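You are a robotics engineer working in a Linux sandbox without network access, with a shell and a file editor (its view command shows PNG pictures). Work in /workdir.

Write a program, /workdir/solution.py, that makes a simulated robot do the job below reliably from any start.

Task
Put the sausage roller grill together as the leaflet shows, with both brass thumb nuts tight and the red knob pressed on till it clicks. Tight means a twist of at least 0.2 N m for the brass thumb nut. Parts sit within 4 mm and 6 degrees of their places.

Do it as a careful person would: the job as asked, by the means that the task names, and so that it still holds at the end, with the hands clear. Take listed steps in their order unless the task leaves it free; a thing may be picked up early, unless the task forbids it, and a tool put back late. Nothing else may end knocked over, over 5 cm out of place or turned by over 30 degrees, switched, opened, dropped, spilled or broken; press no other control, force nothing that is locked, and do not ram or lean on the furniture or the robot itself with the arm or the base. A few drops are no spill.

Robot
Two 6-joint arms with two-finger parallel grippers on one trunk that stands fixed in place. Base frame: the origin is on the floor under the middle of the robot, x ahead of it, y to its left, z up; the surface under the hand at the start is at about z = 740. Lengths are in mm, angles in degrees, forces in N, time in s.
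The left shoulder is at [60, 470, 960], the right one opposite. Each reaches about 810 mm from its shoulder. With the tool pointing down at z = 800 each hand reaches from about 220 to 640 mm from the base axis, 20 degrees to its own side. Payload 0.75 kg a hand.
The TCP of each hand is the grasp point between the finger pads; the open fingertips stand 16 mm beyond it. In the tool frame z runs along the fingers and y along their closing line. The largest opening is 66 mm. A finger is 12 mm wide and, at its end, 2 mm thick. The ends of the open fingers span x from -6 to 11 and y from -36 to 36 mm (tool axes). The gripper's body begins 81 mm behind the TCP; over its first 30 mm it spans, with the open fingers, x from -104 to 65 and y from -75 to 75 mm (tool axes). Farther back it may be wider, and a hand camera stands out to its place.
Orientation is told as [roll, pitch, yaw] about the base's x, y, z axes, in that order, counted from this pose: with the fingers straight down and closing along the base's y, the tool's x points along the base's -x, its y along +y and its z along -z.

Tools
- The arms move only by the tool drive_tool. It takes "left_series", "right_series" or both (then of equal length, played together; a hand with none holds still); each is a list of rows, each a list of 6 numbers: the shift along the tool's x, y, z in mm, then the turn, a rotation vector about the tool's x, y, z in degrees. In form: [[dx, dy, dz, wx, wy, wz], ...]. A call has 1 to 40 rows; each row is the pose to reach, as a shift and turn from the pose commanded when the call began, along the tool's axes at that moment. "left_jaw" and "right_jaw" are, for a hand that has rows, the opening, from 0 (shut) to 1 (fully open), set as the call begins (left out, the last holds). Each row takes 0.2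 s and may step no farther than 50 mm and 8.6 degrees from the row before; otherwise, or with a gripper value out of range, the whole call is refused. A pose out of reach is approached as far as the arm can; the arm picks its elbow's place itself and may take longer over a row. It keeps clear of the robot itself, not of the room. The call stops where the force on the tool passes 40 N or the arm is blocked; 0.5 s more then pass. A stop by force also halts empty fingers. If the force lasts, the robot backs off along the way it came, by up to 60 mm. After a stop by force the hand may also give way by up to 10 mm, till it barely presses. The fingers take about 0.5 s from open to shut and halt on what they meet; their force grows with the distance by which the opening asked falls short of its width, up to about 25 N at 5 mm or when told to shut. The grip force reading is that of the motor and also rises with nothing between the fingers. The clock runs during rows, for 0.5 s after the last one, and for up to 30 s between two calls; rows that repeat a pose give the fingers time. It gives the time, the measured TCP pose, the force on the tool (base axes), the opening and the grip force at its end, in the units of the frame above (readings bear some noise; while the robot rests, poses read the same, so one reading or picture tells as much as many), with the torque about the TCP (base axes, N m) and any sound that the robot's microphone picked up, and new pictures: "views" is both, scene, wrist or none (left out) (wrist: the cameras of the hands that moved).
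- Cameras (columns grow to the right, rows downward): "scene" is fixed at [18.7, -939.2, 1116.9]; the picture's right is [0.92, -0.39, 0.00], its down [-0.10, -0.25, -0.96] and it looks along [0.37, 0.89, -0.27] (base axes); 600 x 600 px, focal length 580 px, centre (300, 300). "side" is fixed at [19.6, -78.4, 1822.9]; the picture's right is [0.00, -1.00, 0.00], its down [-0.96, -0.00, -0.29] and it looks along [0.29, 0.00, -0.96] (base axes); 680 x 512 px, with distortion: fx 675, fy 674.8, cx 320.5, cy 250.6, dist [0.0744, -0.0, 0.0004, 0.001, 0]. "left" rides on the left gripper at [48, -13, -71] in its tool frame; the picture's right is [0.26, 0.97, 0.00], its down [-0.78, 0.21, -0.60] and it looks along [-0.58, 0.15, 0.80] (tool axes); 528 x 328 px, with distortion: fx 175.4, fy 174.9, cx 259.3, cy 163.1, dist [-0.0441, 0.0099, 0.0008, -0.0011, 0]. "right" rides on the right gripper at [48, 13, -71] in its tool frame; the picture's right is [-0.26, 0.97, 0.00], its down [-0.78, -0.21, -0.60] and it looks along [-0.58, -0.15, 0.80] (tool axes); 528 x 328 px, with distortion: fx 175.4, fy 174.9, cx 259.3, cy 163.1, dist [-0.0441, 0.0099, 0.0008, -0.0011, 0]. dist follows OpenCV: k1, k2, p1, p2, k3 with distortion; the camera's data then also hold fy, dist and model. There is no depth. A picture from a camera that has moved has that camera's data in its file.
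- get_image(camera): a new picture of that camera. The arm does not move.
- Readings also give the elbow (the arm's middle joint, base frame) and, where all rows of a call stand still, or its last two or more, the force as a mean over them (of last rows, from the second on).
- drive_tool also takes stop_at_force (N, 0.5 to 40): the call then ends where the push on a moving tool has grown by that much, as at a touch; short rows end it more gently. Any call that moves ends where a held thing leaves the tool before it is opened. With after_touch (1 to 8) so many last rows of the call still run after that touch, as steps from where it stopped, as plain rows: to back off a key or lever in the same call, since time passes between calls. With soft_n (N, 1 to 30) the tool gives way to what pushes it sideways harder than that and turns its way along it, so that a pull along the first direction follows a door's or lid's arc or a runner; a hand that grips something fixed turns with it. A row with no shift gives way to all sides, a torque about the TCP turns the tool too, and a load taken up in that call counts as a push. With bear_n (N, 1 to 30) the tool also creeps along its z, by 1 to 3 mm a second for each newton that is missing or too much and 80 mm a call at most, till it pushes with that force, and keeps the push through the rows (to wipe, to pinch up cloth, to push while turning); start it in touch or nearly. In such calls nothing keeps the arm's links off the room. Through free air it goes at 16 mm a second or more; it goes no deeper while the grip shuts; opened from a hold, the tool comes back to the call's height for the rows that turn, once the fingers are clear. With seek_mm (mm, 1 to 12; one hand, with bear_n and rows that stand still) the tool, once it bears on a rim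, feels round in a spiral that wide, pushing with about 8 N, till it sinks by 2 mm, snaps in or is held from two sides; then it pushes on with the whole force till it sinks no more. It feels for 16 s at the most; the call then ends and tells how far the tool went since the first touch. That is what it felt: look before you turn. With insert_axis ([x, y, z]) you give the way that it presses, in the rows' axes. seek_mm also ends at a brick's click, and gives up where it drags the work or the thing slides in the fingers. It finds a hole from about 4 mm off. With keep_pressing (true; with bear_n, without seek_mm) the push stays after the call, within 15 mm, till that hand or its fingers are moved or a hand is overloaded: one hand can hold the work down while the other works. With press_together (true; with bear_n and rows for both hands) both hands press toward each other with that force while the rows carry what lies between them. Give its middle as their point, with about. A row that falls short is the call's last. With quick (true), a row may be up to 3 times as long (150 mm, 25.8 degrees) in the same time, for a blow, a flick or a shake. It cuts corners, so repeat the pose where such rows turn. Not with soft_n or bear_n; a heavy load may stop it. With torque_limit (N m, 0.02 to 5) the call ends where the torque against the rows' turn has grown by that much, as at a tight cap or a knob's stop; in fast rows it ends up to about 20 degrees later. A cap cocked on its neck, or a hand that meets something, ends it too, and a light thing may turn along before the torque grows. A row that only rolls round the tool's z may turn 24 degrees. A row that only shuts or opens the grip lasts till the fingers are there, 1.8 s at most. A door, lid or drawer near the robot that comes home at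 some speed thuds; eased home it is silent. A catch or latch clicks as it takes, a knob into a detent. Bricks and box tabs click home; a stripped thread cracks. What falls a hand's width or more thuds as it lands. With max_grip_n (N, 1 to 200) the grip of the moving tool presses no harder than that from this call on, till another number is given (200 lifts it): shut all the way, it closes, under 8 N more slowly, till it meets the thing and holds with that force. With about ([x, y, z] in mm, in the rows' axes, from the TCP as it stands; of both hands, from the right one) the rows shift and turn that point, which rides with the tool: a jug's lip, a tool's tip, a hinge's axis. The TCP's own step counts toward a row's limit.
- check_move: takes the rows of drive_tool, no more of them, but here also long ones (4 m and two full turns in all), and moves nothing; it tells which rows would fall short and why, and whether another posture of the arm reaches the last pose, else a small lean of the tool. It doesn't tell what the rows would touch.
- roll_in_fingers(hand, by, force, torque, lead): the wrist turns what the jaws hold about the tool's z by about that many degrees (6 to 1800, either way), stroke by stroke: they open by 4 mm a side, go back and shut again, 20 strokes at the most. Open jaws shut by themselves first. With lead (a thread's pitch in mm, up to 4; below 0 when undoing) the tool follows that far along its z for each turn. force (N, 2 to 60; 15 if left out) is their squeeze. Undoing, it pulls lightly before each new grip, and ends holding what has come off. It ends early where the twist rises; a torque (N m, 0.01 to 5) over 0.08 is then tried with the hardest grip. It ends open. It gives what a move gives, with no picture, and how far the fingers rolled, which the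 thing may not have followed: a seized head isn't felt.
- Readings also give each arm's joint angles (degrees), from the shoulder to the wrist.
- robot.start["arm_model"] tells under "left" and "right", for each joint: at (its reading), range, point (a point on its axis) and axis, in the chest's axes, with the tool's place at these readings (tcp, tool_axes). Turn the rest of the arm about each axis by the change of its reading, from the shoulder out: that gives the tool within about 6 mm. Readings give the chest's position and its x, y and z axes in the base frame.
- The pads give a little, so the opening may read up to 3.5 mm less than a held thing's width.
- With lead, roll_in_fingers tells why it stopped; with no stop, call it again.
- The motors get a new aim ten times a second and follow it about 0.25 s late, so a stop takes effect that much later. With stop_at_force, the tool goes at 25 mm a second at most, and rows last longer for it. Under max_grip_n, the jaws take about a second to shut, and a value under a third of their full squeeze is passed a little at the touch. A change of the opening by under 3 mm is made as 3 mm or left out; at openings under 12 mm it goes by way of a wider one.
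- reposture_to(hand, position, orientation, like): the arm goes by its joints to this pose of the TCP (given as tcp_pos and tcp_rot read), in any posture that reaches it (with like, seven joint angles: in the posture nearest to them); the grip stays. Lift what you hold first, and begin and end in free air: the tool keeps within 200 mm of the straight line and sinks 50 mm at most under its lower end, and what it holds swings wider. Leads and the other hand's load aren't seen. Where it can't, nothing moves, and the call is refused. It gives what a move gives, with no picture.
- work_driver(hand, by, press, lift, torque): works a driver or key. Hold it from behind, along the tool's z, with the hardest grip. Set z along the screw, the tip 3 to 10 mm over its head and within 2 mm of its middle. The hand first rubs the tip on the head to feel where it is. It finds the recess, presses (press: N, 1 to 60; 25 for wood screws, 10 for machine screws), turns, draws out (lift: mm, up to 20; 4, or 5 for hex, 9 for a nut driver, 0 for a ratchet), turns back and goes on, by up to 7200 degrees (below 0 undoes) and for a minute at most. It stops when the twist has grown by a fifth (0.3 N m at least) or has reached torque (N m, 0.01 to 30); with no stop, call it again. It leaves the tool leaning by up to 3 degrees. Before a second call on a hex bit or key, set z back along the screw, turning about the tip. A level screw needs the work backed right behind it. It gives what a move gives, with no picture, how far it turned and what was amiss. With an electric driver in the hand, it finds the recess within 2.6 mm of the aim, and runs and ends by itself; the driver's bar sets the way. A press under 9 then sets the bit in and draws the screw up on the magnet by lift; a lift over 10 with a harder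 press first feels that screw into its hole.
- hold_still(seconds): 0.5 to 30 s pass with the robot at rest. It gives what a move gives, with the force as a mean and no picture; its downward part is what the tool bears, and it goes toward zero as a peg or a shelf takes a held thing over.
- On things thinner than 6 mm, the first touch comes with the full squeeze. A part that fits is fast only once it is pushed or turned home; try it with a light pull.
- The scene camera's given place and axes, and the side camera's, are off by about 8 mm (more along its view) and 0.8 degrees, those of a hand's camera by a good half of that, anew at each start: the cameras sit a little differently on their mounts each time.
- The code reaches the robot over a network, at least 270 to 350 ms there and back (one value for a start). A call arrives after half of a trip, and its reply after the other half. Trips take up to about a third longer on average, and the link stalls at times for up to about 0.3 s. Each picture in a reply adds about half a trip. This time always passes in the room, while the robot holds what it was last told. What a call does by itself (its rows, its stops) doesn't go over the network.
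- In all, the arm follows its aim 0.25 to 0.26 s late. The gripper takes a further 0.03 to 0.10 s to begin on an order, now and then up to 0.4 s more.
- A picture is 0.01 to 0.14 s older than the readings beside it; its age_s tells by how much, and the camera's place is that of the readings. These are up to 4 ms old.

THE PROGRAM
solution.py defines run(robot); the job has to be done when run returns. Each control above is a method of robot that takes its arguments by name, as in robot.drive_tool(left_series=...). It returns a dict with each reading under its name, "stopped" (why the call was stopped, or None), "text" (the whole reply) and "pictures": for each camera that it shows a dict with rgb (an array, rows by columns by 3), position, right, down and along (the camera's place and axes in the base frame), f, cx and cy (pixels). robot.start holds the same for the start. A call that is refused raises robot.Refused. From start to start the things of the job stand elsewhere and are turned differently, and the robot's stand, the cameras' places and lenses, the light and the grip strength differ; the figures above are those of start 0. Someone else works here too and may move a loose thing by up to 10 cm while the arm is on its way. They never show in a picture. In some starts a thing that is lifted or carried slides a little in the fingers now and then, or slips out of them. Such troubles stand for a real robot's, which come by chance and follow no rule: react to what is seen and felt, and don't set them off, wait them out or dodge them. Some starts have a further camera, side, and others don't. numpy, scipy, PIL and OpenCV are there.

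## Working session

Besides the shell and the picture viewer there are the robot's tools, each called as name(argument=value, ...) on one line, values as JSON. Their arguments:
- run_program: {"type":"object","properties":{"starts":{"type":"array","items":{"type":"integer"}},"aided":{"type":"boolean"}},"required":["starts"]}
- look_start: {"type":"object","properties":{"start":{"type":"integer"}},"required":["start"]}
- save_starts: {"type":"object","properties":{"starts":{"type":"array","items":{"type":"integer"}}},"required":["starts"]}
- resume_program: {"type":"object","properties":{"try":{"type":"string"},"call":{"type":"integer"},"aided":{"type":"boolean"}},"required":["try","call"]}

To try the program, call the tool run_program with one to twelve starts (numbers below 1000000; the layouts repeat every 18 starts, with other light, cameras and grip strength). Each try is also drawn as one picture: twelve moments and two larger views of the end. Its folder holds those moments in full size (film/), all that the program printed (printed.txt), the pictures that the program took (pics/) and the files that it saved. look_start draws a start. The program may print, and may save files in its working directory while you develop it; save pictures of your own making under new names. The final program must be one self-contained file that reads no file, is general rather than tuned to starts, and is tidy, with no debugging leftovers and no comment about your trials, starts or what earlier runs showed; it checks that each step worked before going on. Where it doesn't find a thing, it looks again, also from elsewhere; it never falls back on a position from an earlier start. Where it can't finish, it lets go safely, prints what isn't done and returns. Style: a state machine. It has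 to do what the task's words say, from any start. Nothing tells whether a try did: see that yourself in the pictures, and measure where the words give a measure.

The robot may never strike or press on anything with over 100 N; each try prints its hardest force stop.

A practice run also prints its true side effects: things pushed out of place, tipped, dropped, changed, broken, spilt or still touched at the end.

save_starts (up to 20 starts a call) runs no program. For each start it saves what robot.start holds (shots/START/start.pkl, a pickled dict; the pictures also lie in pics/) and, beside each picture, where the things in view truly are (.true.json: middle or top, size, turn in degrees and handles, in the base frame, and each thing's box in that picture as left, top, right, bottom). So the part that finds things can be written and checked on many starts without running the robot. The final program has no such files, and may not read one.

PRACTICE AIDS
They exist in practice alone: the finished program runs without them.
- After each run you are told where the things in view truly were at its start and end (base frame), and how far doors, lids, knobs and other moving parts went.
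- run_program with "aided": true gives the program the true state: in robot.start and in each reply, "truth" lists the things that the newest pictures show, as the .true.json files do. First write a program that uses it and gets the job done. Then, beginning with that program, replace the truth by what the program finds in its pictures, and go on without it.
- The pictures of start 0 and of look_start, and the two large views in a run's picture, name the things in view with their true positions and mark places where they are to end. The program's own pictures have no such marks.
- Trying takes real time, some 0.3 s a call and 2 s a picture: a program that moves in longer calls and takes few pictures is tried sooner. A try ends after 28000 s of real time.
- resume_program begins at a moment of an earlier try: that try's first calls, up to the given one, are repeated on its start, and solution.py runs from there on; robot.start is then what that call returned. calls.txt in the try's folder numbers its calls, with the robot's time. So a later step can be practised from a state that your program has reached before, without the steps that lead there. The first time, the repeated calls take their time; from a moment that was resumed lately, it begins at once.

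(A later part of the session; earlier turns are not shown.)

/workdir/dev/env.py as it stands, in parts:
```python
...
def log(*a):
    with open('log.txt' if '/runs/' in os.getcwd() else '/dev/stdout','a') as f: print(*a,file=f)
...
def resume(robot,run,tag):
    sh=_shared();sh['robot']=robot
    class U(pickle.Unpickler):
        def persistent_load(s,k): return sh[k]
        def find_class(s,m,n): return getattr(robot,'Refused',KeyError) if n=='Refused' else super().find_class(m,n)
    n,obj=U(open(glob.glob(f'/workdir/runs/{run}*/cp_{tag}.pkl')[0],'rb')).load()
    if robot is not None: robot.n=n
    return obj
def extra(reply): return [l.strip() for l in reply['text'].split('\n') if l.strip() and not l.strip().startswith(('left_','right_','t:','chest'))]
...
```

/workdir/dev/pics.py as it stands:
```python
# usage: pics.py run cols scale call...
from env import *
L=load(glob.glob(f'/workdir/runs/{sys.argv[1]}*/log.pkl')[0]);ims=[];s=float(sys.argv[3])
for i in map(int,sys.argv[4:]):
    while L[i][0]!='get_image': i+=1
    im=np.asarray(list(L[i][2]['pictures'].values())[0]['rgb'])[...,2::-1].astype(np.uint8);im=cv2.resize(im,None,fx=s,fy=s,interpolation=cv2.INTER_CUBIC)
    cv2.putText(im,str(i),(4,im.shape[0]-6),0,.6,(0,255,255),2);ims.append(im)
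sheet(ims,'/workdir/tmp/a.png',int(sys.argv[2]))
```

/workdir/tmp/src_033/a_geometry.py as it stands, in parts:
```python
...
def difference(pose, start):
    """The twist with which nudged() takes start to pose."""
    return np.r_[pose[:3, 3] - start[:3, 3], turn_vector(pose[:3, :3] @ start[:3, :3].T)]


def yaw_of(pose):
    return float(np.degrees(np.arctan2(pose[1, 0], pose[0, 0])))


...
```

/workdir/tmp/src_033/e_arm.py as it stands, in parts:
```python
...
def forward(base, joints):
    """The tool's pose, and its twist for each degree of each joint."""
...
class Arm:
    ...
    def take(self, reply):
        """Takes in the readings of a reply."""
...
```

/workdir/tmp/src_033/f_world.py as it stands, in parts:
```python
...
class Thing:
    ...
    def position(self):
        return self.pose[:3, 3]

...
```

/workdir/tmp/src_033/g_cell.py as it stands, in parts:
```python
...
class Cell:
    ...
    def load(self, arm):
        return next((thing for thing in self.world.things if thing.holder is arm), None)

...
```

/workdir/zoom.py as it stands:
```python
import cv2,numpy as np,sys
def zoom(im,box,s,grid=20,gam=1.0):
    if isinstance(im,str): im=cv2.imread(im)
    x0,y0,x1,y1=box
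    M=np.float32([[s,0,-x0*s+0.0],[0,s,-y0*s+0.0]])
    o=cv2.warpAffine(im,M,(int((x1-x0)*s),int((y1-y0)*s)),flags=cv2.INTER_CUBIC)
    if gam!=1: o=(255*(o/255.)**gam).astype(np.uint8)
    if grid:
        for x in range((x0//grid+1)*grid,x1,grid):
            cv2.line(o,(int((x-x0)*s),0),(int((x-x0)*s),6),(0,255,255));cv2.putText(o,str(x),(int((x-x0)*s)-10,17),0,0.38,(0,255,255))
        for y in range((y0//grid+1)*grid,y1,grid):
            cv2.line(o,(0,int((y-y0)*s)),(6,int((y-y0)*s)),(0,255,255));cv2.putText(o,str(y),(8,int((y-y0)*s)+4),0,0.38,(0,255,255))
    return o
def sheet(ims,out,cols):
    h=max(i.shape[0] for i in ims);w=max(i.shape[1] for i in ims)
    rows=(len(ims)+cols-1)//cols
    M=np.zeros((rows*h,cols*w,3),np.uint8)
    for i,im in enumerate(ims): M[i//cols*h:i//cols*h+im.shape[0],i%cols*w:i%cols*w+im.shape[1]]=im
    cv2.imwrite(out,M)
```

```bash
cd /workdir; export OMP_NUM_THREADS=1; cat > dev/drift.py <<'E'
from env import *
for run in sys.argv[1:]:
    out=[]
    for f in glob.glob(f'/workdir/runs/{run}/cp_*.pkl'):
        tag=os.path.basename(f)[3:-4]
        class R: pass
        r=R();r.Refused=KeyError
        A=resume(r,run,tag)
        out.append((r.n,tag,A.board.position[:2].round(1),round(yaw_of(A.board.pose),1),A.body.position[:2].round(1),round(yaw_of(A.body.pose),1)))
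    print(run)
    for o in sorted(out,key=lambda o:o[0]): print('  ',*o)
E
cd dev; python drift.py 033_start64 033_start50 033_start63 | cut -c1-100; sed -n '894,960p' ../runs/033_start64/log.txt | cut -c1-150
```

```text
033_start64
   34 thepan [ 507.5 -107.1] 1.3 [531.6 -91. ] 170.5
   79 thepanin [ 507.9 -107.1] 1.4 [531.7 -91.2] 170.6
   86 roller1 [ 507.9 -107.1] 1.4 [531.7 -91.2] 170.6
   128 roller1in [ 508.5 -107. ] 1.2 [532.6 -91.2] 170.4
   128 roller2 [ 508.5 -107. ] 1.2 [532.6 -91.2] 170.4
   168 roller2in [ 508.6 -107.1] 1.2 [532.7 -91.2] 170.4
   168 roller3 [ 508.6 -107.1] 1.2 [532.7 -91.2] 170.4
   204 roller4 [ 508.6 -107.1] 1.2 [532.7 -91.2] 170.4
   204 roller3in [ 508.6 -107.1] 1.2 [532.7 -91.2] 170.4
   242 roller4in [ 508.5 -107.1] 1.2 [532.6 -91.2] 170.4
   242 roller5 [ 508.5 -107.1] 1.2 [532.6 -91.2] 170.4
   282 roller5in [ 508.5 -107.1] 1.2 [532.6 -91.3] 170.4
   282 bar1 [ 508.5 -107.1] 1.2 [532.6 -91.3] 170.4
   326 bar2 [ 508.6 -107.1] 1.2 [532.7 -91.3] 170.4
   326 bar1in [ 508.6 -107.1] 1.2 [532.7 -91.3] 170.4
   349 nut1 [ 508.6 -107.2] 1.2 [532.7 -91.3] 170.4
   349 bar2in [ 508.6 -107.2] 1.2 [532.7 -91.3] 170.4
   376 nut1in [ 508.5 -107.1] 1.2 [532.7 -91.3] 170.4
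   622 trouble622 [ 508.5 -107.1] 1.2 [532.7 -91.3] 170.4
   666 nut2 [ 508.5 -107.1] 1.2 [533.1 -91.1] 170.5
   670 trouble670 [ 508.5 -107.1] 1.2 [533.1 -91.1] 170.5
   701 nut2in [ 508.5 -107.2] 1.2 [533.1 -91. ] 170.4
   851 theknob [ 508.5 -107.2] 1.2 [533.3 -91.2] 170.4
   890 theknobin [ 508.6 -107.2] 1.2 [533.3 -91.5] 170.4
033_start50
   38 thepan [ 462.3 -122.1] -0.1 [480.1 -88.7] 100.6
   73 thepanin [ 462.3 -122. ] -0.1 [480.  -88.8] 100.7
   73 roller1 [ 462.3 -122. ] -0.1 [480.  -88.8] 100.7
   81 trouble81 [ 461.7 -121.8] -0.0 [479.4 -88.7] 100.8
   154 trouble154 [ 461.8 -119.1] -0.1 [479.7 -86.7] 100.7
   190 roller1in [ 461.7 -118.1] -0.1 [479.5 -85.8] 100.7
   190 roller2 [ 461.7 -118.1] -0.1 [479.5 -85.8] 100.7
   229 roller2in [ 461.8 -118. ] -0.1 [479.6 -85.8] 100.7
   229 roller3 [ 461.8 -118. ] -0.1 [479.6 -85.8] 100.7
   270 roller4 [ 461.8 -117.9] -0.1 [479.4 -85.7] 100.7
   270 roller3in [ 461.8 -117.9] -0.1 [479.4 -85.7] 100.7
   306 roller4in [ 461.7 -118. ] -0.1 [479.4 -85.6] 100.7
   306 roller5 [ 461.7 -118. ] -0.1 [479.4 -85.6] 100.7
   343 roller5in [ 461.7 -118. ] -0.1 [479.5 -85.6] 100.7
   343 bar1 [ 461.7 -118. ] -0.1 [479.5 -85.6] 100.7
   386 bar2 [ 461.7 -117.9] -0.1 [479.6 -85.6] 100.7
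   386 bar1in [ 461.7 -117.9] -0.1 [479.6 -85.6] 100.7
   388 trouble388 [ 461.7 -117.9] -0.1 [479.6 -85.6] 100.7
   432 nut1 [ 462.  -117.8] -0.1 [480.2 -85.7] 100.5
   432 bar2in [ 462.  -117.8] -0.1 [480.2 -85.7] 100.5
   452 nut1in [ 462.  -117.8] -0.1 [480.4 -85.7] 100.5
   605 nut2 [ 462.  -117.8] -0.1 [480.5 -85.5] 100.6
   627 nut2in [ 462.  -117.9] -0.1 [480.1 -85.7] 100.6
   695 theknob [ 462.  -117.9] -0.1 [480.  -85.8] 100.5
   717 trouble717 [ 462.  -117.9] -0.1 [480.1 -86. ] 100.4
   752 theknobin [ 462.1 -118. ] -0.1 [480.  -86.5] 100.4
033_start63
   29 thepan [512.7  -6.5] 0.4 [522.2  -6.8] 0.4
   60 thepanin [512.6  -6.5] 0.4 [522.3  -6.8] 0.4
   71 roller1 [512.7  -6.5] 0.4 [522.4  -6.8] 0.4
   100 roller1in [512.8  -6.5] 0.4 [522.5  -6.8] 0.4
   100 roller2 [512.8  -6.5] 0.4 [522.5  -6.8] 0.4
   106 trouble106 [512.8  -6.4] 0.4 [522.5  -6.9] 0.4
   151 roller2in [512.7  -6.5] 0.4 [522.5  -6.7] 0.3
   151 roller3 [512.7  -6.5] 0.4 [522.5  -6.7] 0.3
   180 roller4 [512.7  -6.6] 0.4 [522.4  -6.8] 0.4
   180 roller3in [512.7  -6.6] 0.4 [522.4  -6.8] 0.4
   208 roller4in [512.7  -6.6] 0.4 [522.2  -6.8] 0.4
   208 roller5 [512.7  -6.6] 0.4 [522.2  -6.8] 0.4
   218 trouble218 [512.7  -6.5] 0.4 [522.2  -6.8] 0.4
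   254 roller5in [512.4  -6.6] 0.5 [522.3  -7.3] 0.4
   254 bar1 [512.4  -6.6] 0.5 [522.3  -7.3] 0.4
   256 trouble256 [512.4  -6.5] 0.5 [522.3  -7.2] 0.4
   299 bar2 [512.4  -6.4] 0.5 [522.8  -7.1] 0.5
   299 bar1in [512.4  -6.4] 0.5 [522.8  -7.1] 0.5
   346 nut1 [512.4  -6.2] 0.4 [522.8  -7.8] 0.4
   346 bar2in [512.4  -6.2] 0.4 [522.8  -7.8] 0.4
   364 nut1in [512.4  -6.2] 0.4 [522.9  -7.8] 0.4
   433 nut2 [512.4  -6.2] 0.4 [522.7  -7.8] 0.4
   470 nut2in [512.5  -6.2] 0.4 [522.2  -7.9] 0.3
   538 theknob [512.5  -6.2] 0.4 [521.9  -7.7] 0.3
   563 theknobin [512.5  -6.2] 0.4 [522.1  -7.8] 0.4
== check nut 2 1710.5 call 851
  checked [ 0.1 -0.3  0.2]
== choose the knob 1710.5 call 851
checkpoint theknob call 851
== fetch the knob 1710.5 call 851
plan [('r', 5, [0.0, 0.0, 23.0]), ('r', 5, [0.0, 0.0, 23.0])]
      ODD body 0.27/32
      track knob 0 0.79/51 18.8 [-1.4  0.2 -0.  -0.  -0.  -0. ]
      track knob 1 0.79/51 19.7 [-1.5  0.3  0.  -0.  -0.   0. ]
      track knob 0 0.70/63 15.5 [-0.5 -0.1 -0.1 -0.  -0.   0. ]
      settle [-2.6 -1.2 -0.9 -0.1  0.4 -0.1] [-5.4 -1.8  2.5] 
      settle [ 1.9  0.1 -0.2 -0.1 -0.1  0.2] [-5.7 -2.2  2.2] 
      settle [ 1.8  0.5  0.1 -0.1 -0.1  0.6] [ 5.4  2.1 -5.1] 
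      settle [-0.8 -0.5 -0.2 -0.2 -0.   0.5] [ 7.1  1.  -4.9] 
  gripped knob 34.9 [-0.9 -0.4 -0.2 -0.2 -0.   0.5]
      ODD body 0.14/29
      track knob 0 0.66/70 17.6 [-0.  -0.2  0.3 -0.2 -1.2  0. ]
      track knob 1 0.67/70 18.0 [-0.2 -0.2  0.4 -0.2 -1.6  0. ]
      ODD body 0.31/117
      track knob 0 0.72/70 21.8 [ 0.  -0.1 -0.5 -0.  -0.7 -0. ]
      track knob 1 0.73/71 23.1 [ 0.1 -0.1 -0.8 -0.1 -1.1  0. ]
      settle [ 3.2  0.3  0.7  0.2 -0.6 -0.1] [-6.5 -9.9  6.8] 
      settle [ 2.2 -1.1  0.8  0.2 -0.6  0.2] [ 7.9 10.4 -0.3] 
      settle [ 1.7 -1.   0.7  0.2 -0.5 -0.3] [ 0.2 -0.7  7.6] 
      track knob 0 0.80/54 21.4 [-0.1  0.3  0.1  0.  -0.  -0. ]
      track knob 1 0.80/54 21.4 [-0.2  0.4  0.1  0.  -0.  -0. ]
== fetch the knob 1747.8 call 870
plan [('l', 45, [-6.0, 0.0, 23.0]), ('l', 45, [-6.0, 0.0, 23.0])]
      ODD board 0.22/176
      track knob 0 0.74/49 14.1 [ 1.8 -0.4  0.4 -0.  -0.  -0. ]
      track knob 1 0.74/49 16.0 [ 2.8 -0.7  0.3  0.  -0.  -0. ]
      ODD board 0.15/154
      track knob 0 0.72/59 18.1 [-0.2  0.1  0.3  0.  -0.  -0. ]
      settle [-0.4 -0.6 -0.1  0.1  0.1 -0.3] [-3.   6.   3.7] 
  gripped knob 34.1 [-0.2 -0.7 -0.1  0.1  0.1 -0.3]
      ODD body 0.31/106
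      track knob 0 0.66/63 14.4 [-0.2 -0.1 -1.7 -0.1  0.9  0.1]
      track knob 1 0.66/65 16.7 [ 0.1 -0.1 -2.5 -0.1  1.2  0.1]
== fit the knob 1768.5 call 879
      track knob 0 0.58/64 11.3 [ 0.3 -0.  -0.1  0.   0.5 -0. ]
      track knob 1 0.58/64 11.2 [ 0.4 -0.  -0.3  0.   0.7 -0. ]
      settle [ 0.8  0.4  0.3 -0.  -0.1  0.1] [ 2.6 -1.6  1.8] 
      settle [-2.1 -2.1 -1.7 -0.2  0.1 -0.2] [ 7.7 -5.6 -2.9] 
      settle [-0.3 -0.3 -1.2 -0.3 -0.   0. ] [ 7.4 -6.  -3.9] 
      track knob 0 0.60/65 12.6 [ 0.1 -0.  -0.2  0.   0.3 -0. ]
      track knob 1 0.61/64 13.2 [ 0.2 -0.  -0.2  0.   0.3 -0. ]
  steer [[0.2, 0.1, -1.5]] 0.61/81
      track knob 0 0.58/64 11.6 [ 0.1 -0.  -0.1  0.   0.1 -0. ]
      track knob 1 0.57/65 11.2 [ 0.1 -0.  -0.2  0.   0.1 -0. ]
  lowered [[0.7, -0.5, -9.5]] [-6.9  5.1  3.4]
      track knob 0 0.73/50 16.3 [ 0.   0.1  0.2 -0.5 -0.3 -0. ]
      track knob 1 0.78/50 18.4 [-2.   1.6 -1.3  1.2  2.3 -0. ]
  released True [[0.0, 0.1, 0.2]]
checkpoint theknobin call 890
== fasten the knob 1788.3 call 890
poke left 48.0 [-11.89  -4.    35.21]
      settle [-0.3 -0.3 -0.5  0.1 -0.3 -0.5] [-8.1 10.3  2.5] 
HEARD ['snap']
  pressed [-0.25  0.25 -0.94] [ 2.  -0.5 -4.1 -3.5 -5.1 -0.1] [ 2.1 -4.3 23.5] ['snap']
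      ODD body 0.10/154
      ODD bar 0.07/28
      ODD nut 0.33/33
      track knob 0 0.04/35 None [0. 0. 0. 0. 0. 0.]
      track knob 1 0.05/23 None [0. 0. 0. 0. 0. 0.]
== check the knob 1801.9 call 896
  checked [-0.   0.1  1.5]
== choose [] 1801.9 call 896
```

```bash
cd /workdir/dev; export OMP_NUM_THREADS=1; cat calls.py | head -30; python calls.py 033_start64 888 898 | cut -c1-260; python pics.py 033_start64 2 1.4 890 892 896; ls ../runs/033_start64/film
```

```text
# usage: calls.py run from to  -> readings per call
from env import *
L=load(glob.glob(f'/workdir/runs/{sys.argv[1]}*/log.pkl')[0])
class R: start=L[0][2]
arms={h:Arm(R,h,[]) for h in('left','right')}
f=lambda v,n=1:' '.join(f'{x:.{n}f}' for x in v)
for i in range(int(sys.argv[2]),int(sys.argv[3])+1):
    n,k,r=L[i]
    if n=='get_image': print(i,'pic',k['camera']);continue
    h='left' if 'left_series' in k else 'right';A=arms[h];A.take(r);rows=k[h+'_series']
    print(i,h[0],len(rows),'row',f(rows[-1]),'| p',f(A.reading[:3,3]),'| q',f(A.joints),'| F',f(A.force),'| w',A.opening,{a:b for a,b in k.items() if 'series' not in a and 'jaw' not in a} or '',(r['stopped'] or '')[:70])
888 l 3 row 0.0 0.0 0.0 0.0 0.0 0.0 | p 585.9 -12.7 835.8 | q -41.0 69.0 -50.0 -13.0 25.1 15.6 | F -0.8 1.1 2.2 | w 56.1  
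889 l 3 row -15.9 1.1 -56.0 -0.1 -1.6 0.2 | p 565.2 11.5 865.8 | q -40.5 58.7 -35.8 -16.4 21.3 19.7 | F 11.0 -8.6 -3.5 | w 56.1  
890 pic left
891 l 17 row 4.6 -24.0 -0.3 -11.2 9.5 76.1 | p 547.6 -3.3 886.1 | q -48.3 56.8 -35.0 35.8 24.7 42.2 | F 0.1 -1.1 2.2 | w 0.0  
892 pic left
893 l 6 row 0.4 -0.9 46.1 0.1 -0.0 0.6 | p 576.3 -19.4 851.1 | q -47.1 67.2 -48.3 30.1 26.5 49.7 | F -8.1 10.3 2.5 | w 0.0  
894 l 16 row 0.0 0.0 0.0 0.0 0.0 0.0 | p 576.0 -21.5 846.5 | q -47.2 66.2 -42.2 47.3 17.6 32.2 | F 2.1 -4.3 23.5 | w 0.0 {'bear_n': np.float64(22.503038218200533), 'insert_axis': [0.0762632121756488, -0.9185033367828653, 0.3879891013770792]} 
895 l 4 row -3.4 21.1 -56.9 4.9 0.8 0.2 | p 543.9 4.7 850.2 | q -47.7 59.1 -34.0 33.2 24.3 44.6 | F 8.4 -7.8 3.2 | w 0.0  
896 pic left
897 l 21 row 262.8 -125.9 -404.4 26.5 46.0 -99.5 | p 335.1 413.8 1040.2 | q -14.6 -3.2 8.2 4.3 85.5 -4.4 | F 5.3 -2.3 1.7 | w 0.0  
00_0s.png
01_56s.png
02_111s.png
03_193s.png
04_302s.png
05_421s.png
06_641s.png
07_838s.png
08_1034s.png
09_1274s.png
10_1490s.png
11_1808s.pngTraceback (most recent call last):
  File "/workdir/dev/calls.py", line 8, in <module>
    n,k,r=L[i]
          ~^^^
IndexError: list index out of range
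```

View /workdir/tmp/a.png

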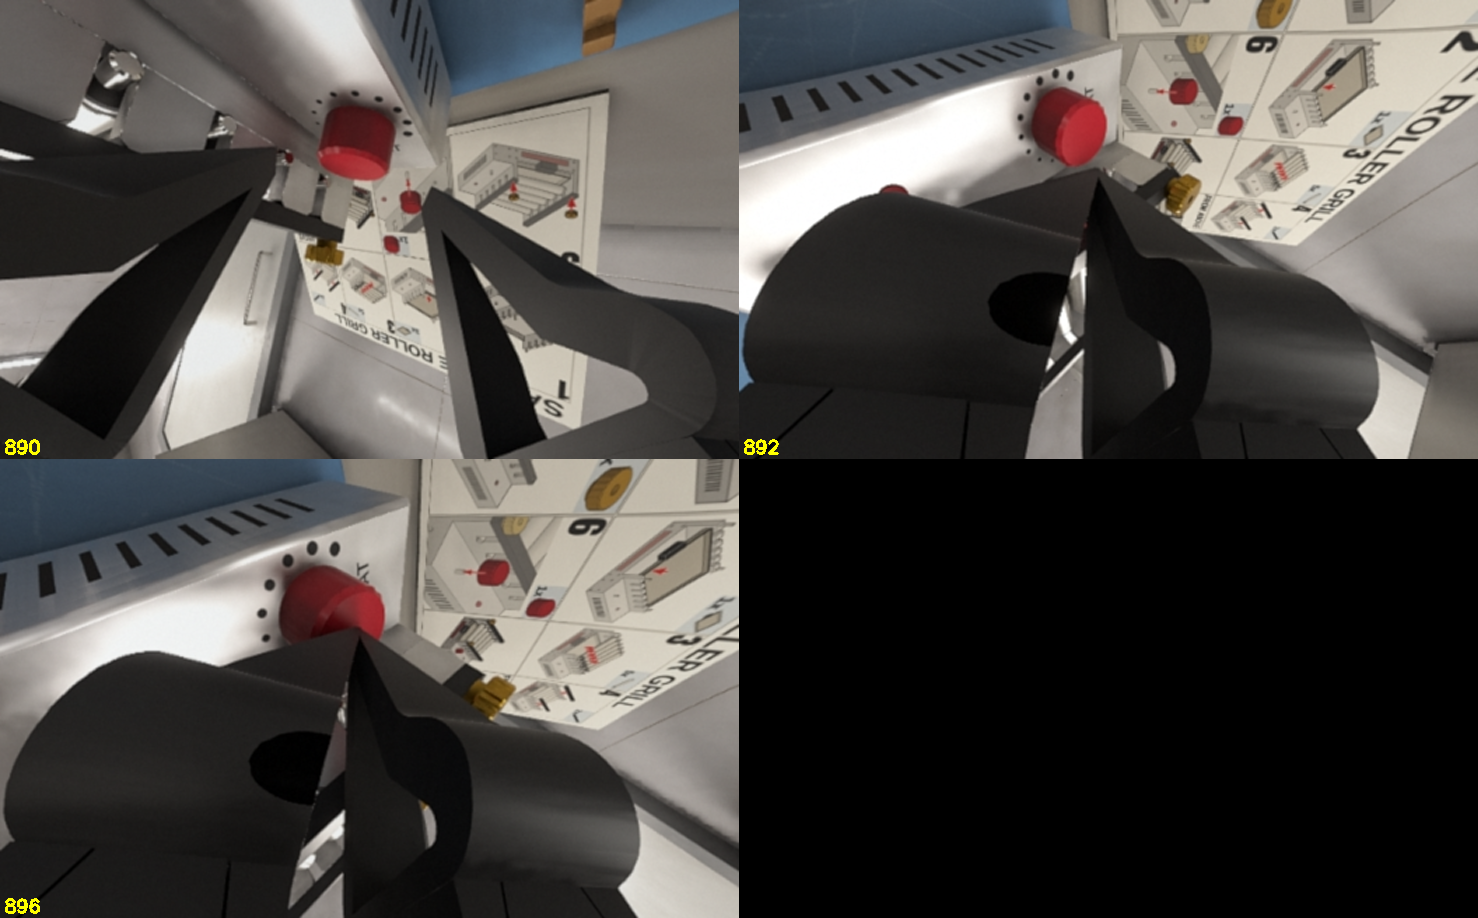

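```bash
cd /workdir/dev; export OMP_NUM_THREADS=1; cat > t38.py <<'E'
from env import *
for run in sys.argv[1:]:
    L=load(f'/workdir/runs/{run}/log.pkl')
    class R: start=L[0][2]
    arms={h:Arm(R,h,[]) for h in('left','right')}
    for i,(n,k,r) in enumerate(L):
        if n=='drive_tool' and 'bear_n' in k:
            h='left' if 'left_series' in k else 'right';A=arms[h]
            j=max(j for j in range(i) if L[j][0]=='drive_tool');A.take(L[j][2]);p0=A.reading;J=forward(A.shoulder,A.joints)[1][:3]
            A.take(r);p1=A.reading;F=A.force
            ax=p0[:3,:3]@k['insert_axis']
            print(run,i,h,round(k['bear_n'],1),'axis',ax,'moved',difference(p1,p0).round(1),'F',F,extra(r), 'C F',J@(F@J/JOINT_STIFFNESS))
            n2,k2,r2=L[i+1]
            if n2=='drive_tool' and 'bear_n' not in k2:
                row=np.array(k2[h+'_series'][-1]);A.take(r2)
                print('    next asked',(p0[:3,:3]@row[:3]).round(1),'ended rel. to before',(A.reading-p0)[:3,3].round(1),'creep ~',((A.reading-p0)[:3,3]-p0[:3,:3]@row[:3]).round(1))
E
python t38.py 033_start64 033_start50 033_start63 033_start21 031_start36 | cut -c1-420
```

```text
033_start64 84 right 4 axis [-0.98  0.17  0.04] moved [-4.2  0.3  1.   0.4 -0.5 -0.3] F [15.  10.3 -3.7] ["right joints allow a turn about the tool's z of: [210.0, -130.0]"] C F [10.88 -0.15  1.88]
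    next asked [ 9.8 -0.8 48.1] ended rel. to before [-3.5  2.  42.3] creep ~ [-13.3   2.8  -5.8]
033_start64 894 left 22.5 axis [-0.24  0.2  -0.95] moved [-0.3 -2.1 -4.6 -3.8 -4.5 -0.8] F [ 2.1 -4.3 23.5] ["left joints allow a turn about the tool's z of: [140.0, -210.0]", 'heard: snap'] C F [  2.31 -11.79  25.02]
    next asked [-26.7  12.   53.3] ended rel. to before [-32.4  24.1  -0.9] creep ~ [ -5.7  12.1 -54.2]
033_start50 758 right 22.0 axis [-0.31 -0.26 -0.91] moved [-0.7 -1.8  0.5  3.2 -6.1  1.6] F [15.5 11.4 21.6] ["right joints allow a turn about the tool's z of: [180.0, -170.0]"] C F [ 9.95  9.69 19.82]
033_start50 759 right 24.7 axis [-0.31 -0.26 -0.91] moved [ 0.3  0.4  0.5  0.5 -0.9  0.5] F [19.9 14.5 24. ] ["right joints allow a turn about the tool's z of: [180.0, -160.0]"] C F [13.07 11.64 24.96]
033_start50 760 right 27.5 axis [-0.31 -0.26 -0.91] moved [ 0.2  0.2  0.5  0.3 -0.7  0.2] F [21.  15.4 27.3] ["right joints allow a turn about the tool's z of: [180.0, -160.0]"] C F [14.24 12.92 28.06]
    next asked [-10.2  -8.8  27.1] ended rel. to before [-15.9 -15.5  -1.5] creep ~ [ -5.7  -6.7 -28.6]
033_start63 69 left 4 axis [ 1.   -0.04  0.03] moved [ 4.7 -1.4  0.2  0.2  0.2 -0.1] F [-10.3  10.4   3.7] ["left joints allow a turn about the tool's z of: [130.0, -210.0]"] C F [-9.36  0.5  -1.83]
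    next asked [-9.5  0.5 60.8] ended rel. to before [ 1.3  5.4 41.4] creep ~ [ 10.8   4.9 -19.4]
033_start63 568 right 21.7 axis [-0.34 -0.24 -0.91] moved [-0.5  0.  -1.1  2.1 -2.2  0.1] F [ 1.4  1.8 25.9] ["right joints allow a turn about the tool's z of: [170.0, -180.0]", 'heard: snap'] C F [ 5.11  4.58 13.18]
    next asked [ 0.1 -0.7 61.4] ended rel. to before [-10.  -10.4  18.6] creep ~ [-10.1  -9.7 -42.8]
033_start21 505 right 21.4 axis [-0.37 -0.23 -0.9 ] moved [-2.1 -0.8 -1.1  3.1 -3.3  0.3] F [ 5.4  3.8 27.3] ["right joints allow a turn about the tool's z of: [170.0, -180.0]", 'heard: snap'] C F [ 8.55  2.61 11.4 ]
    next asked [ 6.6  1.6 36.8] ended rel. to before [-9.6 -8.9 11.2] creep ~ [-16.2 -10.5 -25.6]
031_start36 61 left 4 axis [-0.22 -0.97  0.04] moved [ 0.2 -0.2 -0.1  0.5  0.3 -0.1] F [-11.8  12.6   3.5] ["left joints allow a turn about the tool's z of: [200.0, -140.0]"] C F [-3.11  6.53 -2.71]
    next asked [ 2.2 15.2 60.9] ended rel. to before [-4.8  8.5 41.7] creep ~ [ -7.   -6.7 -19.2]
031_start36 110 left 4 axis [-0.22 -0.97  0.03] moved [ 0.5 -2.4 -0.2  0.5  0.2  0.1] F [-12.6  12.9   2.9] ["left joints allow a turn about the tool's z of: [200.0, -140.0]"] C F [-4.32  6.   -3.54]
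    next asked [-1.5 16.9 57.5] ended rel. to before [-6.2  5.6 42.2] creep ~ [ -4.7 -11.3 -15.3]
031_start36 822 right 22.3 axis [-0.14 -0.34 -0.93] moved [ 0.3 -0.4 -1.1  2.3 -1.2  0.3] F [ 0.5  0.5 26.7] ["right joints allow a turn about the tool's z of: [170.0, -170.0]", 'heard: snap'] C F [ 2.    4.66 12.24]
    next asked [-1.9  3.  46. ] ended rel. to before [-3.2 -7.9 19.2] creep ~ [ -1.3 -10.9 -26.8]
```

```bash
cd /workdir/dev; export OMP_NUM_THREADS=1; grep -n -A200 "== choose the knob" ../runs/033_start50/log.txt | grep -v "settle\|track" | cut -c1-170; python calls.py 033_start50 745 763 | cut -c1-230; python pics.py 033_start50 3 1.0 716 748 752 754 762; grep -n "POKES" -A12 ../src/h_plan.py | head -60
```

```text
694:== choose the knob 1467.5 call 695
695-checkpoint theknob call 695
696-== fetch the knob 1467.5 call 695
697-plan [('r', 15, [-2.0, 0.0, 32.0]), ('r', 15, [-2.0, 0.0, 32.0])]
703-  gripped knob 34.0 [-0.5  0.1 -1.2 -0.2 -0.1 -0.3]
706-== fit the knob 1485.9 call 704
719-  steer [[-0.5, -0.5, 3.3]] 0.36/53
724-      ODD body 0.28/46
729-TROUBLE in fit: the body has been moved
730-checkpoint trouble717 call 717
731-== recover the knob 1506.4 call 717
742-== fetch the knob 1531.7 call 730
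743-plan [('r', 15, [-2.0, 0.0, 32.0]), ('r', 15, [-2.0, 0.0, 32.0])]
750-  gripped knob 34.0 [ 0.2  0.5 -0.2 -0.2 -0.4  0.1]
753-== fit the knob 1550.9 call 740
760-      ODD body 0.32/50
765-  steer [[0.5, -0.7, -0.1]] 0.34/50
766-      ODD body 0.30/44
769-  lowered [[0.6, -0.3, -0.3]] [11.2  7.8 -0.2]
770-      ODD body 0.24/44
773-  lowered [[-0.2, -2.3, -9.5]] [9.6 7.3 9.2]
776-  released True [[-0.3, 0.2, -5.5]]
777-checkpoint theknobin call 752
778-== fasten the knob 1577.3 call 752
779-poke right 17.999999999999986 [-1.14 -0.   40.95]
783-  pressed [-0.31 -0.26 -0.92] [-0.8 -2.3  0.7  3.2 -6.1  1.4] [15.5 11.4 21.6] []
784-  pressed [-0.31 -0.26 -0.92] [-0.5 -2.   1.2  3.6 -7.1  1.9] [19.9 14.5 24. ] []
785-  pressed [-0.31 -0.26 -0.92] [-0.4 -1.8  1.7  3.9 -7.8  2.1] [21.  15.4 27.3] []
786-      ODD board 0.15/58
787-      ODD body 0.07/68
788-      ODD bar 0.05/147
789-      ODD nut 0.04/55
792-== check the knob 1601.2 call 762
793-  checked [-0.4  0.1  1.5]
794-== choose [] 1601.2 call 762
795-== withdraw [] 1601.2 call 762
796-== report [] 1607.6 call 764
745 pic right
746 r 24 row 3.8 -0.2 9.8 0.4 -0.0 0.2 | p 575.1 -105.2 856.5 | q 37.0 68.6 -64.5 -5.5 72.3 19.0 | F 11.2 7.8 -0.2 | w 34.0  
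747 pic right
748 r 24 row 8.7 -0.9 25.1 0.7 1.7 -0.8 | p 577.4 -105.3 847.6 | q 37.0 70.0 -65.4 -5.9 72.0 17.4 | F 9.6 7.3 9.2 | w 34.0  
749 pic right
750 r 3 row 0.0 0.0 0.0 0.0 0.0 0.0 | p 577.1 -105.0 847.8 | q 37.0 70.0 -65.4 -6.0 72.1 17.3 | F 0.7 1.1 0.3 | w 42.0  
751 r 4 row -4.6 -1.1 -60.1 -0.3 -1.2 0.6 | p 566.1 -110.1 885.6 | q 37.3 64.6 -62.4 -6.0 74.8 18.8 | F 15.1 10.9 -0.5 | w 42.0  
752 pic right
753 r 15 row 5.1 -6.9 5.1 -6.6 -2.8 -19.3 | p 563.3 -117.1 900.4 | q 34.8 56.6 -49.4 0.9 64.8 -4.9 | F 2.8 1.5 2.6 | w 0.0  
754 pic right
755 r 6 row -3.7 0.1 45.8 -0.5 -0.6 0.1 | p 576.0 -105.0 854.6 | q 34.7 63.9 -54.2 2.0 62.3 -5.6 | F -12.9 -7.3 2.7 | w 0.0  
756 r 2 row -5.1 -1.1 -15.5 0.1 -1.1 0.1 | p 576.4 -105.2 854.7 | q 34.7 63.9 -54.4 2.0 62.4 -5.5 | F 7.5 5.1 -2.3 | w 0.0  
757 r 2 row 1.1 -0.8 -0.8 0.0 0.1 0.1 | p 575.6 -107.0 854.7 | q 34.6 63.5 -53.5 2.0 62.1 -5.7 | F 13.7 9.9 -1.7 | w 0.0  
758 r 16 row 0.0 0.0 0.0 0.0 0.0 0.0 | p 574.9 -108.8 855.2 | q 34.6 57.7 -40.9 2.2 48.5 -8.0 | F 15.5 11.4 21.6 | w 0.0 {'bear_n': np.float64(21.97435103068316), 'insert_axis': [0.669455143994491, -0.006891900078912522, 0.7428205
759 r 16 row 0.0 0.0 0.0 0.0 0.0 0.0 | p 575.2 -108.4 855.7 | q 34.5 57.1 -39.6 2.4 46.8 -8.7 | F 19.9 14.5 24.0 | w 0.0 {'bear_n': np.float64(24.721144909518557), 'insert_axis': [0.7510743640257957, 0.02955697442418219, 0.6595556
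760 r 16 row 0.0 0.0 0.0 0.0 0.0 0.0 | p 575.4 -108.2 856.2 | q 34.6 56.7 -38.7 2.3 45.6 -8.9 | F 21.0 15.4 27.3 | w 0.0 {'bear_n': np.float64(27.46793878835395), 'insert_axis': [0.7623079005819555, 0.03718493854027645, 0.64614545
761 r 4 row 0.4 -0.6 -30.2 -1.0 9.8 3.1 | p 559.3 -123.9 854.2 | q 33.9 60.4 -48.1 2.8 63.7 -1.7 | F 9.9 8.0 6.5 | w 0.0  
762 pic right
763 l 3 row 4.9 -3.2 87.5 -0.6 -0.7 0.6 | p 327.8 427.2 1042.3 | q -10.4 -5.3 9.7 1.8 85.6 5.7 | F 6.4 -1.7 2.5 | w 57.2  
42:POKES = {"pan": [*pokes_at(np.array([-126, 0, 9]), range(0, 360, 45)), *pokes_at(np.array([80, 0, 8]), range(0, 360, 45), 0.5)],
43-         "knob": [*pokes_at((KNOB_HEIGHT + 3) * Z, (0,))]}
44-SYMMETRIES = {"pan": [np.eye(4)], "bar": spins(Z, 180), "nut": spins(Z, 15), "knob": spins(Z, 10),
45-              "roller": [flip @ spin for flip in spins(Z, 180) for spin in spins(Y, 10)]}
46-YAW_PERIOD = {"pan": 360, "roller": 180, "bar": 180, "nut": 1, "knob": 1}
47-
48-
49-def gape(grip, spare):
50-    """The opening that leaves a part free; the gripper cannot go straight to a narrow one."""
51-    return max(grip.width + spare, 13.0) if grip.width else 0.0
52-
53-
54-def effort(arm, *poses, steepest=62):
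```

View /workdir/tmp/a.png

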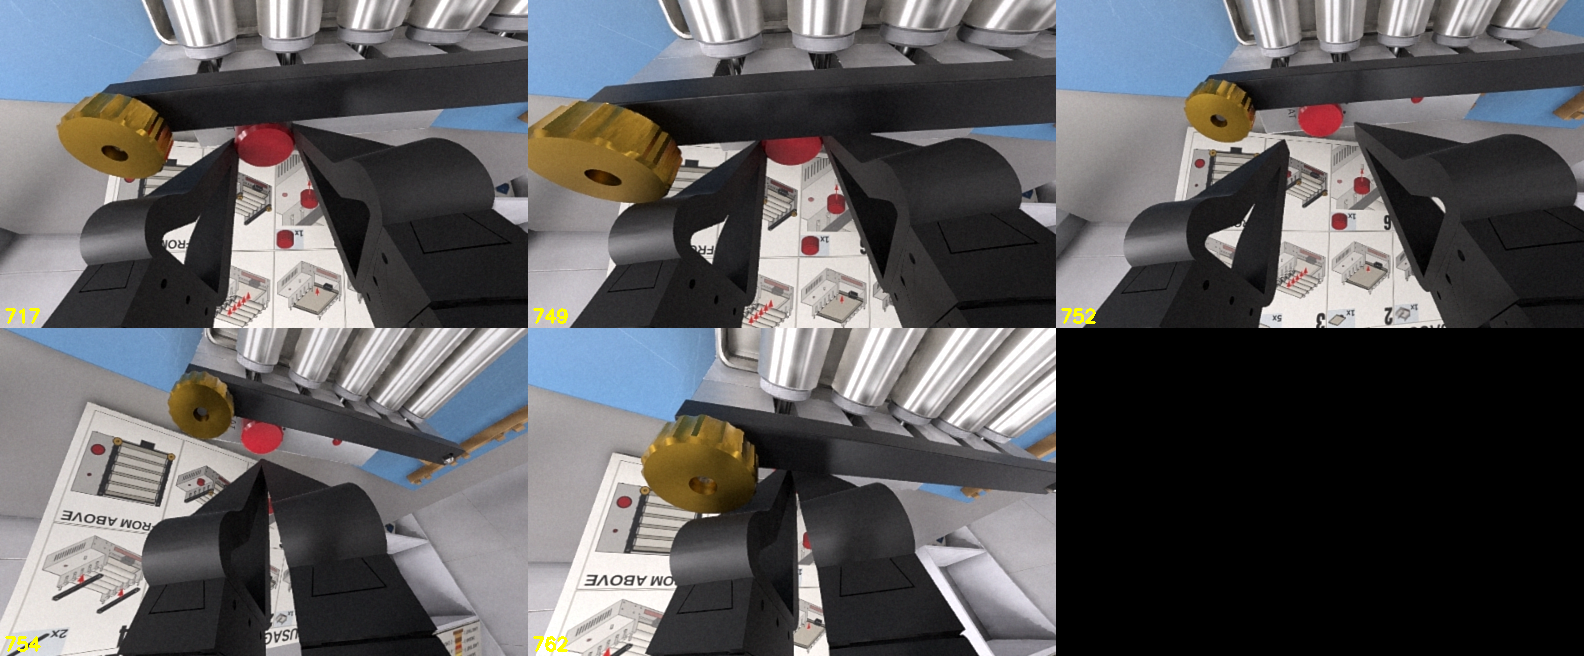

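```bash
cd /workdir/dev; export OMP_NUM_THREADS=1; cat ../src/h_plan.py; cat > t39.py <<'E'
from env import *
for f in sorted(glob.glob('/workdir/runs/0[23]*/log.pkl')):
    try: L=load(f)
    except Exception as e: continue
    m=[max(r.get('left_finger_force',0),r.get('right_finger_force',0)) for n,k,r in L if n=='drive_tool']
    if m: print(f.split('/')[-2],round(np.percentile(m,90),1),end='; ')
E
python t39.py
```

```text
# ---------------------------------------------------------------- choosing grips

Grip = collections.namedtuple("Grip", "pose width cost")
Stance = collections.namedtuple("Stance", "cost arm grip place", defaults=(np.inf, None, None, None))
STANDOFF, PICK_LIFT, PICK_SPARE, NUT_GAPE = 45.0, 30.0, 14.0, 42.0
by_cost = operator.itemgetter(0)


def grips_at(kind, point, closing, width, depth, leans, cost=0.0, pad=PAD_MIDDLE, signs=(1,)):
    """Grips from above on a point of a part, leaning about the closing line, with the tips a depth below it."""
    for lean, sign in itertools.product(leans, signs):
        approach = turn(lean * closing) @ -Z
        rotation = np.c_[np.cross(sign * closing, approach), sign * closing, approach]
        beyond = min(depth, (depth - 5 * abs(np.sin(lean * RAD))) / max(np.cos(lean * RAD), 0.1))
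        pose = frame(point - rotation @ (pad, 0, FINGERTIP - beyond), rotation)
        if gap_between([(HAND, pose)], [(SHAPES[kind], np.eye(4))]) > 5:
            yield Grip(pose, width, cost)


def pokes_at(point, azimuths, cost=0.0):
    """Ways to have the tips of the shut fingers at a point."""
    for yaw, (tilt, azimuth) in itertools.product(range(0, 360, 90), [(0, 0), *itertools.product(range(6, 49, 6), azimuths)]):
        rotation = pointing(yaw, tilt, azimuth)
        yield Grip(frame(point - rotation @ (PAD_MIDDLE + 1, 0, FINGERTIP), rotation), 0.0, cost)


def spins(axis, step):
    return [frame(rotation=turn(angle * axis)) for angle in range(0, 360, step)]


GRIPS = {"pan": [*grips_at("pan", np.array([-104.7, 0, 11]), X, 26.1, 7, range(-45, 46, 5), signs=(1, -1)),
                 *grips_at("pan", np.array([93, 0, 10.5]), X, 2.5, 6.5, range(-30, 31, 5), 2.0, signs=(1, -1))],
         "roller": [grip for s in (0, -10, 10, -20, 20) for grip in
                    grips_at("roller", s * Y, X, 25, 7, range(-40, 41, 10), (s / 14) ** 2)],
         "bar": [grip for s in (0, -20, 20, -40, 40) for grip in
                 grips_at("bar", np.array([s, 0, 7]), Y, 15.4, 5.5, range(-50, 51, 10), (s / 25) ** 2)],
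         "nut": [*grips_at("nut", 11.5 * Z, Y, 26, 7.5, range(-130, 131, 5), pad=0)],
         "knob": [*grips_at("knob", 15 * Z, Y, 35, 8, range(-130, 131, 5), pad=1),
                  *grips_at("knob", 18.5 * Z, Y, 35, 3.5, range(-30, 31, 3), 1.5, pad=2)]}
POKES = {"pan": [*pokes_at(np.array([-126, 0, 9]), range(0, 360, 45)), *pokes_at(np.array([80, 0, 8]), range(0, 360, 45), 0.5)],
         "knob": [*pokes_at((KNOB_HEIGHT + 3) * Z, (0,))]}
SYMMETRIES = {"pan": [np.eye(4)], "bar": spins(Z, 180), "nut": spins(Z, 15), "knob": spins(Z, 10),
              "roller": [flip @ spin for flip in spins(Z, 180) for spin in spins(Y, 10)]}
YAW_PERIOD = {"pan": 360, "roller": 180, "bar": 180, "nut": 1, "knob": 1}


def gape(grip, spare):
    """The opening that leaves a part free; the gripper cannot go straight to a narrow one."""
    return max(grip.width + spare, 13.0) if grip.width else 0.0


def effort(arm, *poses, steepest=62):
    """How awkward the first pose is for an arm; infinite where it cannot take them all."""
    wrist = poses[0][:3, 3] - HAND_LENGTH * poses[0][:3, 2] - arm.shoulder[:3, 3]
    if poses[0][2, 2] > -np.cos(steepest * RAD) or wrist @ wrist > (UPPER_ARM + FOREARM + 10) ** 2:
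        return np.inf
    joints = np.array([arm.solve(pose) for pose in poses])
    margins = np.minimum(joints - JOINT_RANGE[:, 0], JOINT_RANGE[:, 1] - joints).min(0)
    if margins.min() < 4 or np.ptp(joints, axis=0).max() > 50 or not all(map(arm.keeps_off_trunk, poses)):
        return np.inf
    lean, stretch = angle_between(poses[0][:3, 2], -Z), max(0, -40 - joints[:2, 2].min())
    return (lean / 22) ** 2 + (stretch / 12) ** 2 + (np.maximum(0, 20 - margins) ** 2).sum() / 100 + abs(joints[0, 5]) / 400


class Planner:
    """Finds the grips, and the changes of grip, that take a part from where it is to its place."""

    def __init__(self, cell, thing):
        self.cell, self.thing = cell, thing

    def offers(self, grips):
        return [Stance(grip.cost, arm, grip) for arm in self.cell.arms for grip in grips]

    def best(self, offers, pose, lift=PICK_LIFT, spare=PICK_SPARE):
        """Which arm and grip suit the part best at a pose, with room to lift it and to come and go."""
        ranked = []
        for (cost, arm, grip, _), symmetry in itertools.product(offers, SYMMETRIES[self.thing.kind]):
            tool = pose @ symmetry @ grip.pose
            cost += effort(arm, tool, shifted(tool, lift * Z), shifted(tool, -STANDOFF * tool[:3, 2]))
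            cost += 2.5 * sum(other is arm and norm(difference(tool, failed)) < 16 for other, failed in self.cell.failures)
            ranked.append(Stance(cost, arm, grip, pose @ symmetry))
        best = Stance()
        for cost, arm, grip, place in sorted(ranked, key=by_cost):
            if cost >= best.cost:
                break
            tool, opening = place @ grip.pose, gape(grip, spare)
            gap = self.cell.clearance(arm, tool, opening, [self.thing])
            cost += max(0, 5 - gap) ** 2 / 12
            ways = tool @ frame(-10 * Z), tool @ frame(-28 * Z), shifted(tool, lift / 2 * Z)
            if gap > -0.5 and cost < best.cost:
                if all(self.cell.clearance(arm, way, opening, [self.thing]) > min(gap, 3) - 1 for way in ways):
                    best = Stance(cost, arm, grip, place)
        return best

    def each(self, pose, weight, *room):
        """For each arm and grip that can have the part at a pose, the best stance."""
        found = (self.best([offer._replace(cost=0)], pose, *room) for offer in self.offers(GRIPS[self.thing.kind]))
        return [stance._replace(cost=weight * (stance.cost + stance.grip.cost)) for stance in found if stance.arm]

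    def meeting(self, giver, taker):
        """Poses of the part as each hand holds it, for passing it from one to the other in the air."""
        give, take = giver.grip, taker.grip
        apart = []
        for symmetry in SYMMETRIES[self.thing.kind]:
            other = symmetry @ take.pose
            tips, wrists = (norm(apply(give.pose, along * Z) - apply(other, along * Z)) for along in (9, -HAND_LENGTH))
            if tips > 24 and 190 < wrists < 400:
                gap = gap_between(giver.arm.outfit(give.pose, give.width + 14), taker.arm.outfit(other, take.width + 24))
                if gap > 7:
                    apart.append((max(0, 14 - gap) / 5, symmetry))
        best = (np.inf, None, None)
        rolls = range(-60, 61, 15) if self.thing.kind == "roller" else (0,)
        for x, yaw, roll in itertools.product((340, 400), range(0, 360, 20), rolls if apart else ()):
            place = frame((x, 0, TRAVEL_FLOOR + 30), turn(yaw * Z) @ turn(roll * Y))
            held = place @ give.pose
            first = effort(giver.arm, held, held @ frame(-80 * Z), steepest=75)
            for cost, symmetry in apart if first < best[0] else ():
                tool = place @ symmetry @ take.pose
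                if (apply(tool, -HAND_LENGTH * Z) - apply(held, -HAND_LENGTH * Z))[1] * taker.arm.side > 100:
                    cost += first + effort(taker.arm, tool, tool @ frame(-80 * Z), steepest=75)
                    best = min(best, (cost, place, place @ symmetry), key=by_cost)
        return best[1:]

    def free_spots(self, arms, roll=0):
        """Poses on the board, clear of everything else and well apart, the handiest for some arms first."""
        board, thing, taken = self.cell.board, self.thing, []
        others = [(other.shape, other.pose) for other in self.cell.world.known() if other not in (thing, board)]
        turns = [turn(yaw * Z) @ turn(roll * X) for yaw in range(0, 360 if roll else YAW_PERIOD[thing.kind], 90)]
        spots = []
        for rotation in turns:
            skin = thing.shape.skin @ rotation.T
            room, height = BOARD_HALF - np.abs(skin[:, :2]).max(0) - 4, -skin[:, 2].min()
            spots += [board.pose @ frame((x, y, height), rotation) for x in range(-144, 145, 12) for y in range(-420, 421, 15)
                      if abs(x) < room[0] and abs(y) < room[1]]
        spots.sort(key=lambda spot: 0.1 * norm(spot[:3, 3] - thing.position)
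                   + sum(max(60, abs(norm(spot[:3, 3] - arm.shoulder[:3, 3]) - 460)) for arm in arms))
        for least, spot in itertools.product((12, 4), spots):
            if all(norm(difference(spot, other)) > 35 for other in taken) and gap_between([(thing.shape, spot)], others) > least:
                taken.append(spot)
                yield spot

    def way_station(self, picks, takers, spots):
        """The cheapest plan that puts the part down at one of some spots, where one of the takers can have it."""
        best = (np.inf, None)
        doubled = [[stance._replace(cost=2 * stance.cost) for stance in side] for side in (picks, takers)]
        for spot in spots:
            down, up = (self.best(side, spot) for side in doubled)
            if down.arm and up.arm:
                pick = next(pick for pick in picks if pick.arm is down.arm and pick.grip is down.grip)
                best = min(best, ((down.cost + up.cost) / 2, [pick, down, None]), key=by_cost)
        return best

    def plan(self, goals, lift, spare, detour):
        """The stance for picking the part up and those that follow it, for the cheapest of some (cost, goal) pairs.

        The last is None where the part is to be put down on the way, which costs a detour. Gives None if there is no way.
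        """
        picks = self.each(self.thing.pose, 0.5)
        places = [place._replace(cost=place.cost + cost) for cost, goal in goals for place in self.each(goal, 1.5, lift, spare)]
        pairs = sorted(((pick.cost + place.cost, pick, place) for pick in picks for place in places), key=by_cost)
        best = next(((cost, [pick, place]) for cost, pick, place in pairs if pick.arm is place.arm and pick.grip is place.grip),
                    (np.inf, None))
        for cost, pick, place in pairs if self.thing.kind not in ("nut", "knob") else ():
            if cost + 5 < best[0] and pick.arm is not place.arm:
                give, take = self.meeting(pick, place)
                if give is not None:
                    best = cost + 5, [pick, pick._replace(place=give), place._replace(place=take), place]
        if pairs and best[0] > pairs[0][0] + detour and (self.thing.kind != "roller" or not best[1]):
            arms = [stance.arm for stance in pairs[0][1:]]
            cost, plan = self.way_station(picks, places, itertools.islice(self.free_spots(arms), 8))
            best = min(best, (cost + detour, plan), key=by_cost)
        if picks and self.thing.kind in ("nut", "knob") and angle_between(self.thing.pose[:3, 2], Z) > 10:
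            steep = self.offers([grip for grip in GRIPS[self.thing.kind] if grip.pose[2, 2] < -0.6])
            for roll in (0, 90):
                if not best[1]:
                    best = self.way_station(picks, steep, itertools.islice(self.free_spots([picks[0].arm], roll), 16))
        return best[1]

    def set_aside(self, arm):
        """Where the arm can put down the part that it holds, which may have to swing between the pads as it lands."""
        pad = frame((PAD_MIDDLE, 0, FINGERTIP - 4))
        swings = [(angle, pad @ frame(rotation=turn(angle * Y)) @ inverse(pad)) for angle in range(-75, 76, 15)]
        offers = [Stance((angle / 12) ** 2, arm, Grip(inverse(swung @ self.thing.local), arm.gripped, 0)) for angle, swung in swings]
        spots = list(itertools.islice(self.free_spots([arm]), 10))
        for height in (0, 5, 10, 20, 40):
            stance = min((self.best(offers, shifted(spot, height * Z)) for spot in spots), key=by_cost, default=Stance())
            if stance.arm:
                return stance
        raise Trouble(f"there is no room to put the {self.thing.kind} down")

    def strokes(self, seat):
        """For screwing: the arm, the grip, and the angles about the stud between which that grip can turn."""
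        runs, angles = [], np.arange(-360, 361, 6)
        for _, arm, grip, _ in self.offers([grip for grip in GRIPS["nut"] if grip.pose[2, 2] < -0.5]):
            tools = [seat @ flat(0, 0, 0, angle) @ grip.pose for angle in angles[:60]]
            free = [effort(arm, tool, shifted(tool, 9 * Z)) < np.inf and arm.solve(shifted(tool, 6 * Z))[2] > -54
                    and self.cell.clearance(arm, tool, NUT_GAPE, [self.thing]) > 1 for tool in tools]
            lean = angle_between(grip.pose[:3, 2], -Z)
            for fine, run in itertools.groupby(range(len(angles)), key=lambda index: free[index % 60]):
                run = angles[list(run)]
                half = min(np.ptp(run) / 2, 180 if lean < 1 else 54)
                if fine and half > 10:
                    runs.append((lean - 2 * half, arm, grip, run.mean() + half, run.mean() - half))
        if not runs:
            raise Trouble("the nut cannot be reached for screwing")
        return min(runs, key=by_cost)[1:]
020_start15 33.1; 022_start33 33.3; 023_start19 33.3; 023_start27 0.1; 023_start28 31.3; 023_start33 33.4; 024_start18 24.2; 024_start29 33.2; 024_start45 33.1; 024_start46 32.3; 026_start20 33.2; 026_start21 27.2; 026_start25 33.2; 026_start34 23.2; 026_start36 2.3; 026_start47 33.3; 026_start63 28.3; 026_start64 33.2; 027_start47 0.2; 029_start34 0.1; 030_start1 0.2; 031_start21 27.3; 031_start36 27.3; 031_start49 31.1; 031_start50 30.2; 031_start52 33.3; 031_start53 0.2; 031_start63 28.1; 031_start64 33.2; 032_start1 0.2; 032_start20 0.1; 032_start34 0.2; 032_start5 0.2; 033_start20 33.2; 033_start21 27.3; 033_start34 23.3; 033_start50 30.2; 033_start63 28.2; 033_start64 33.3; 
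```

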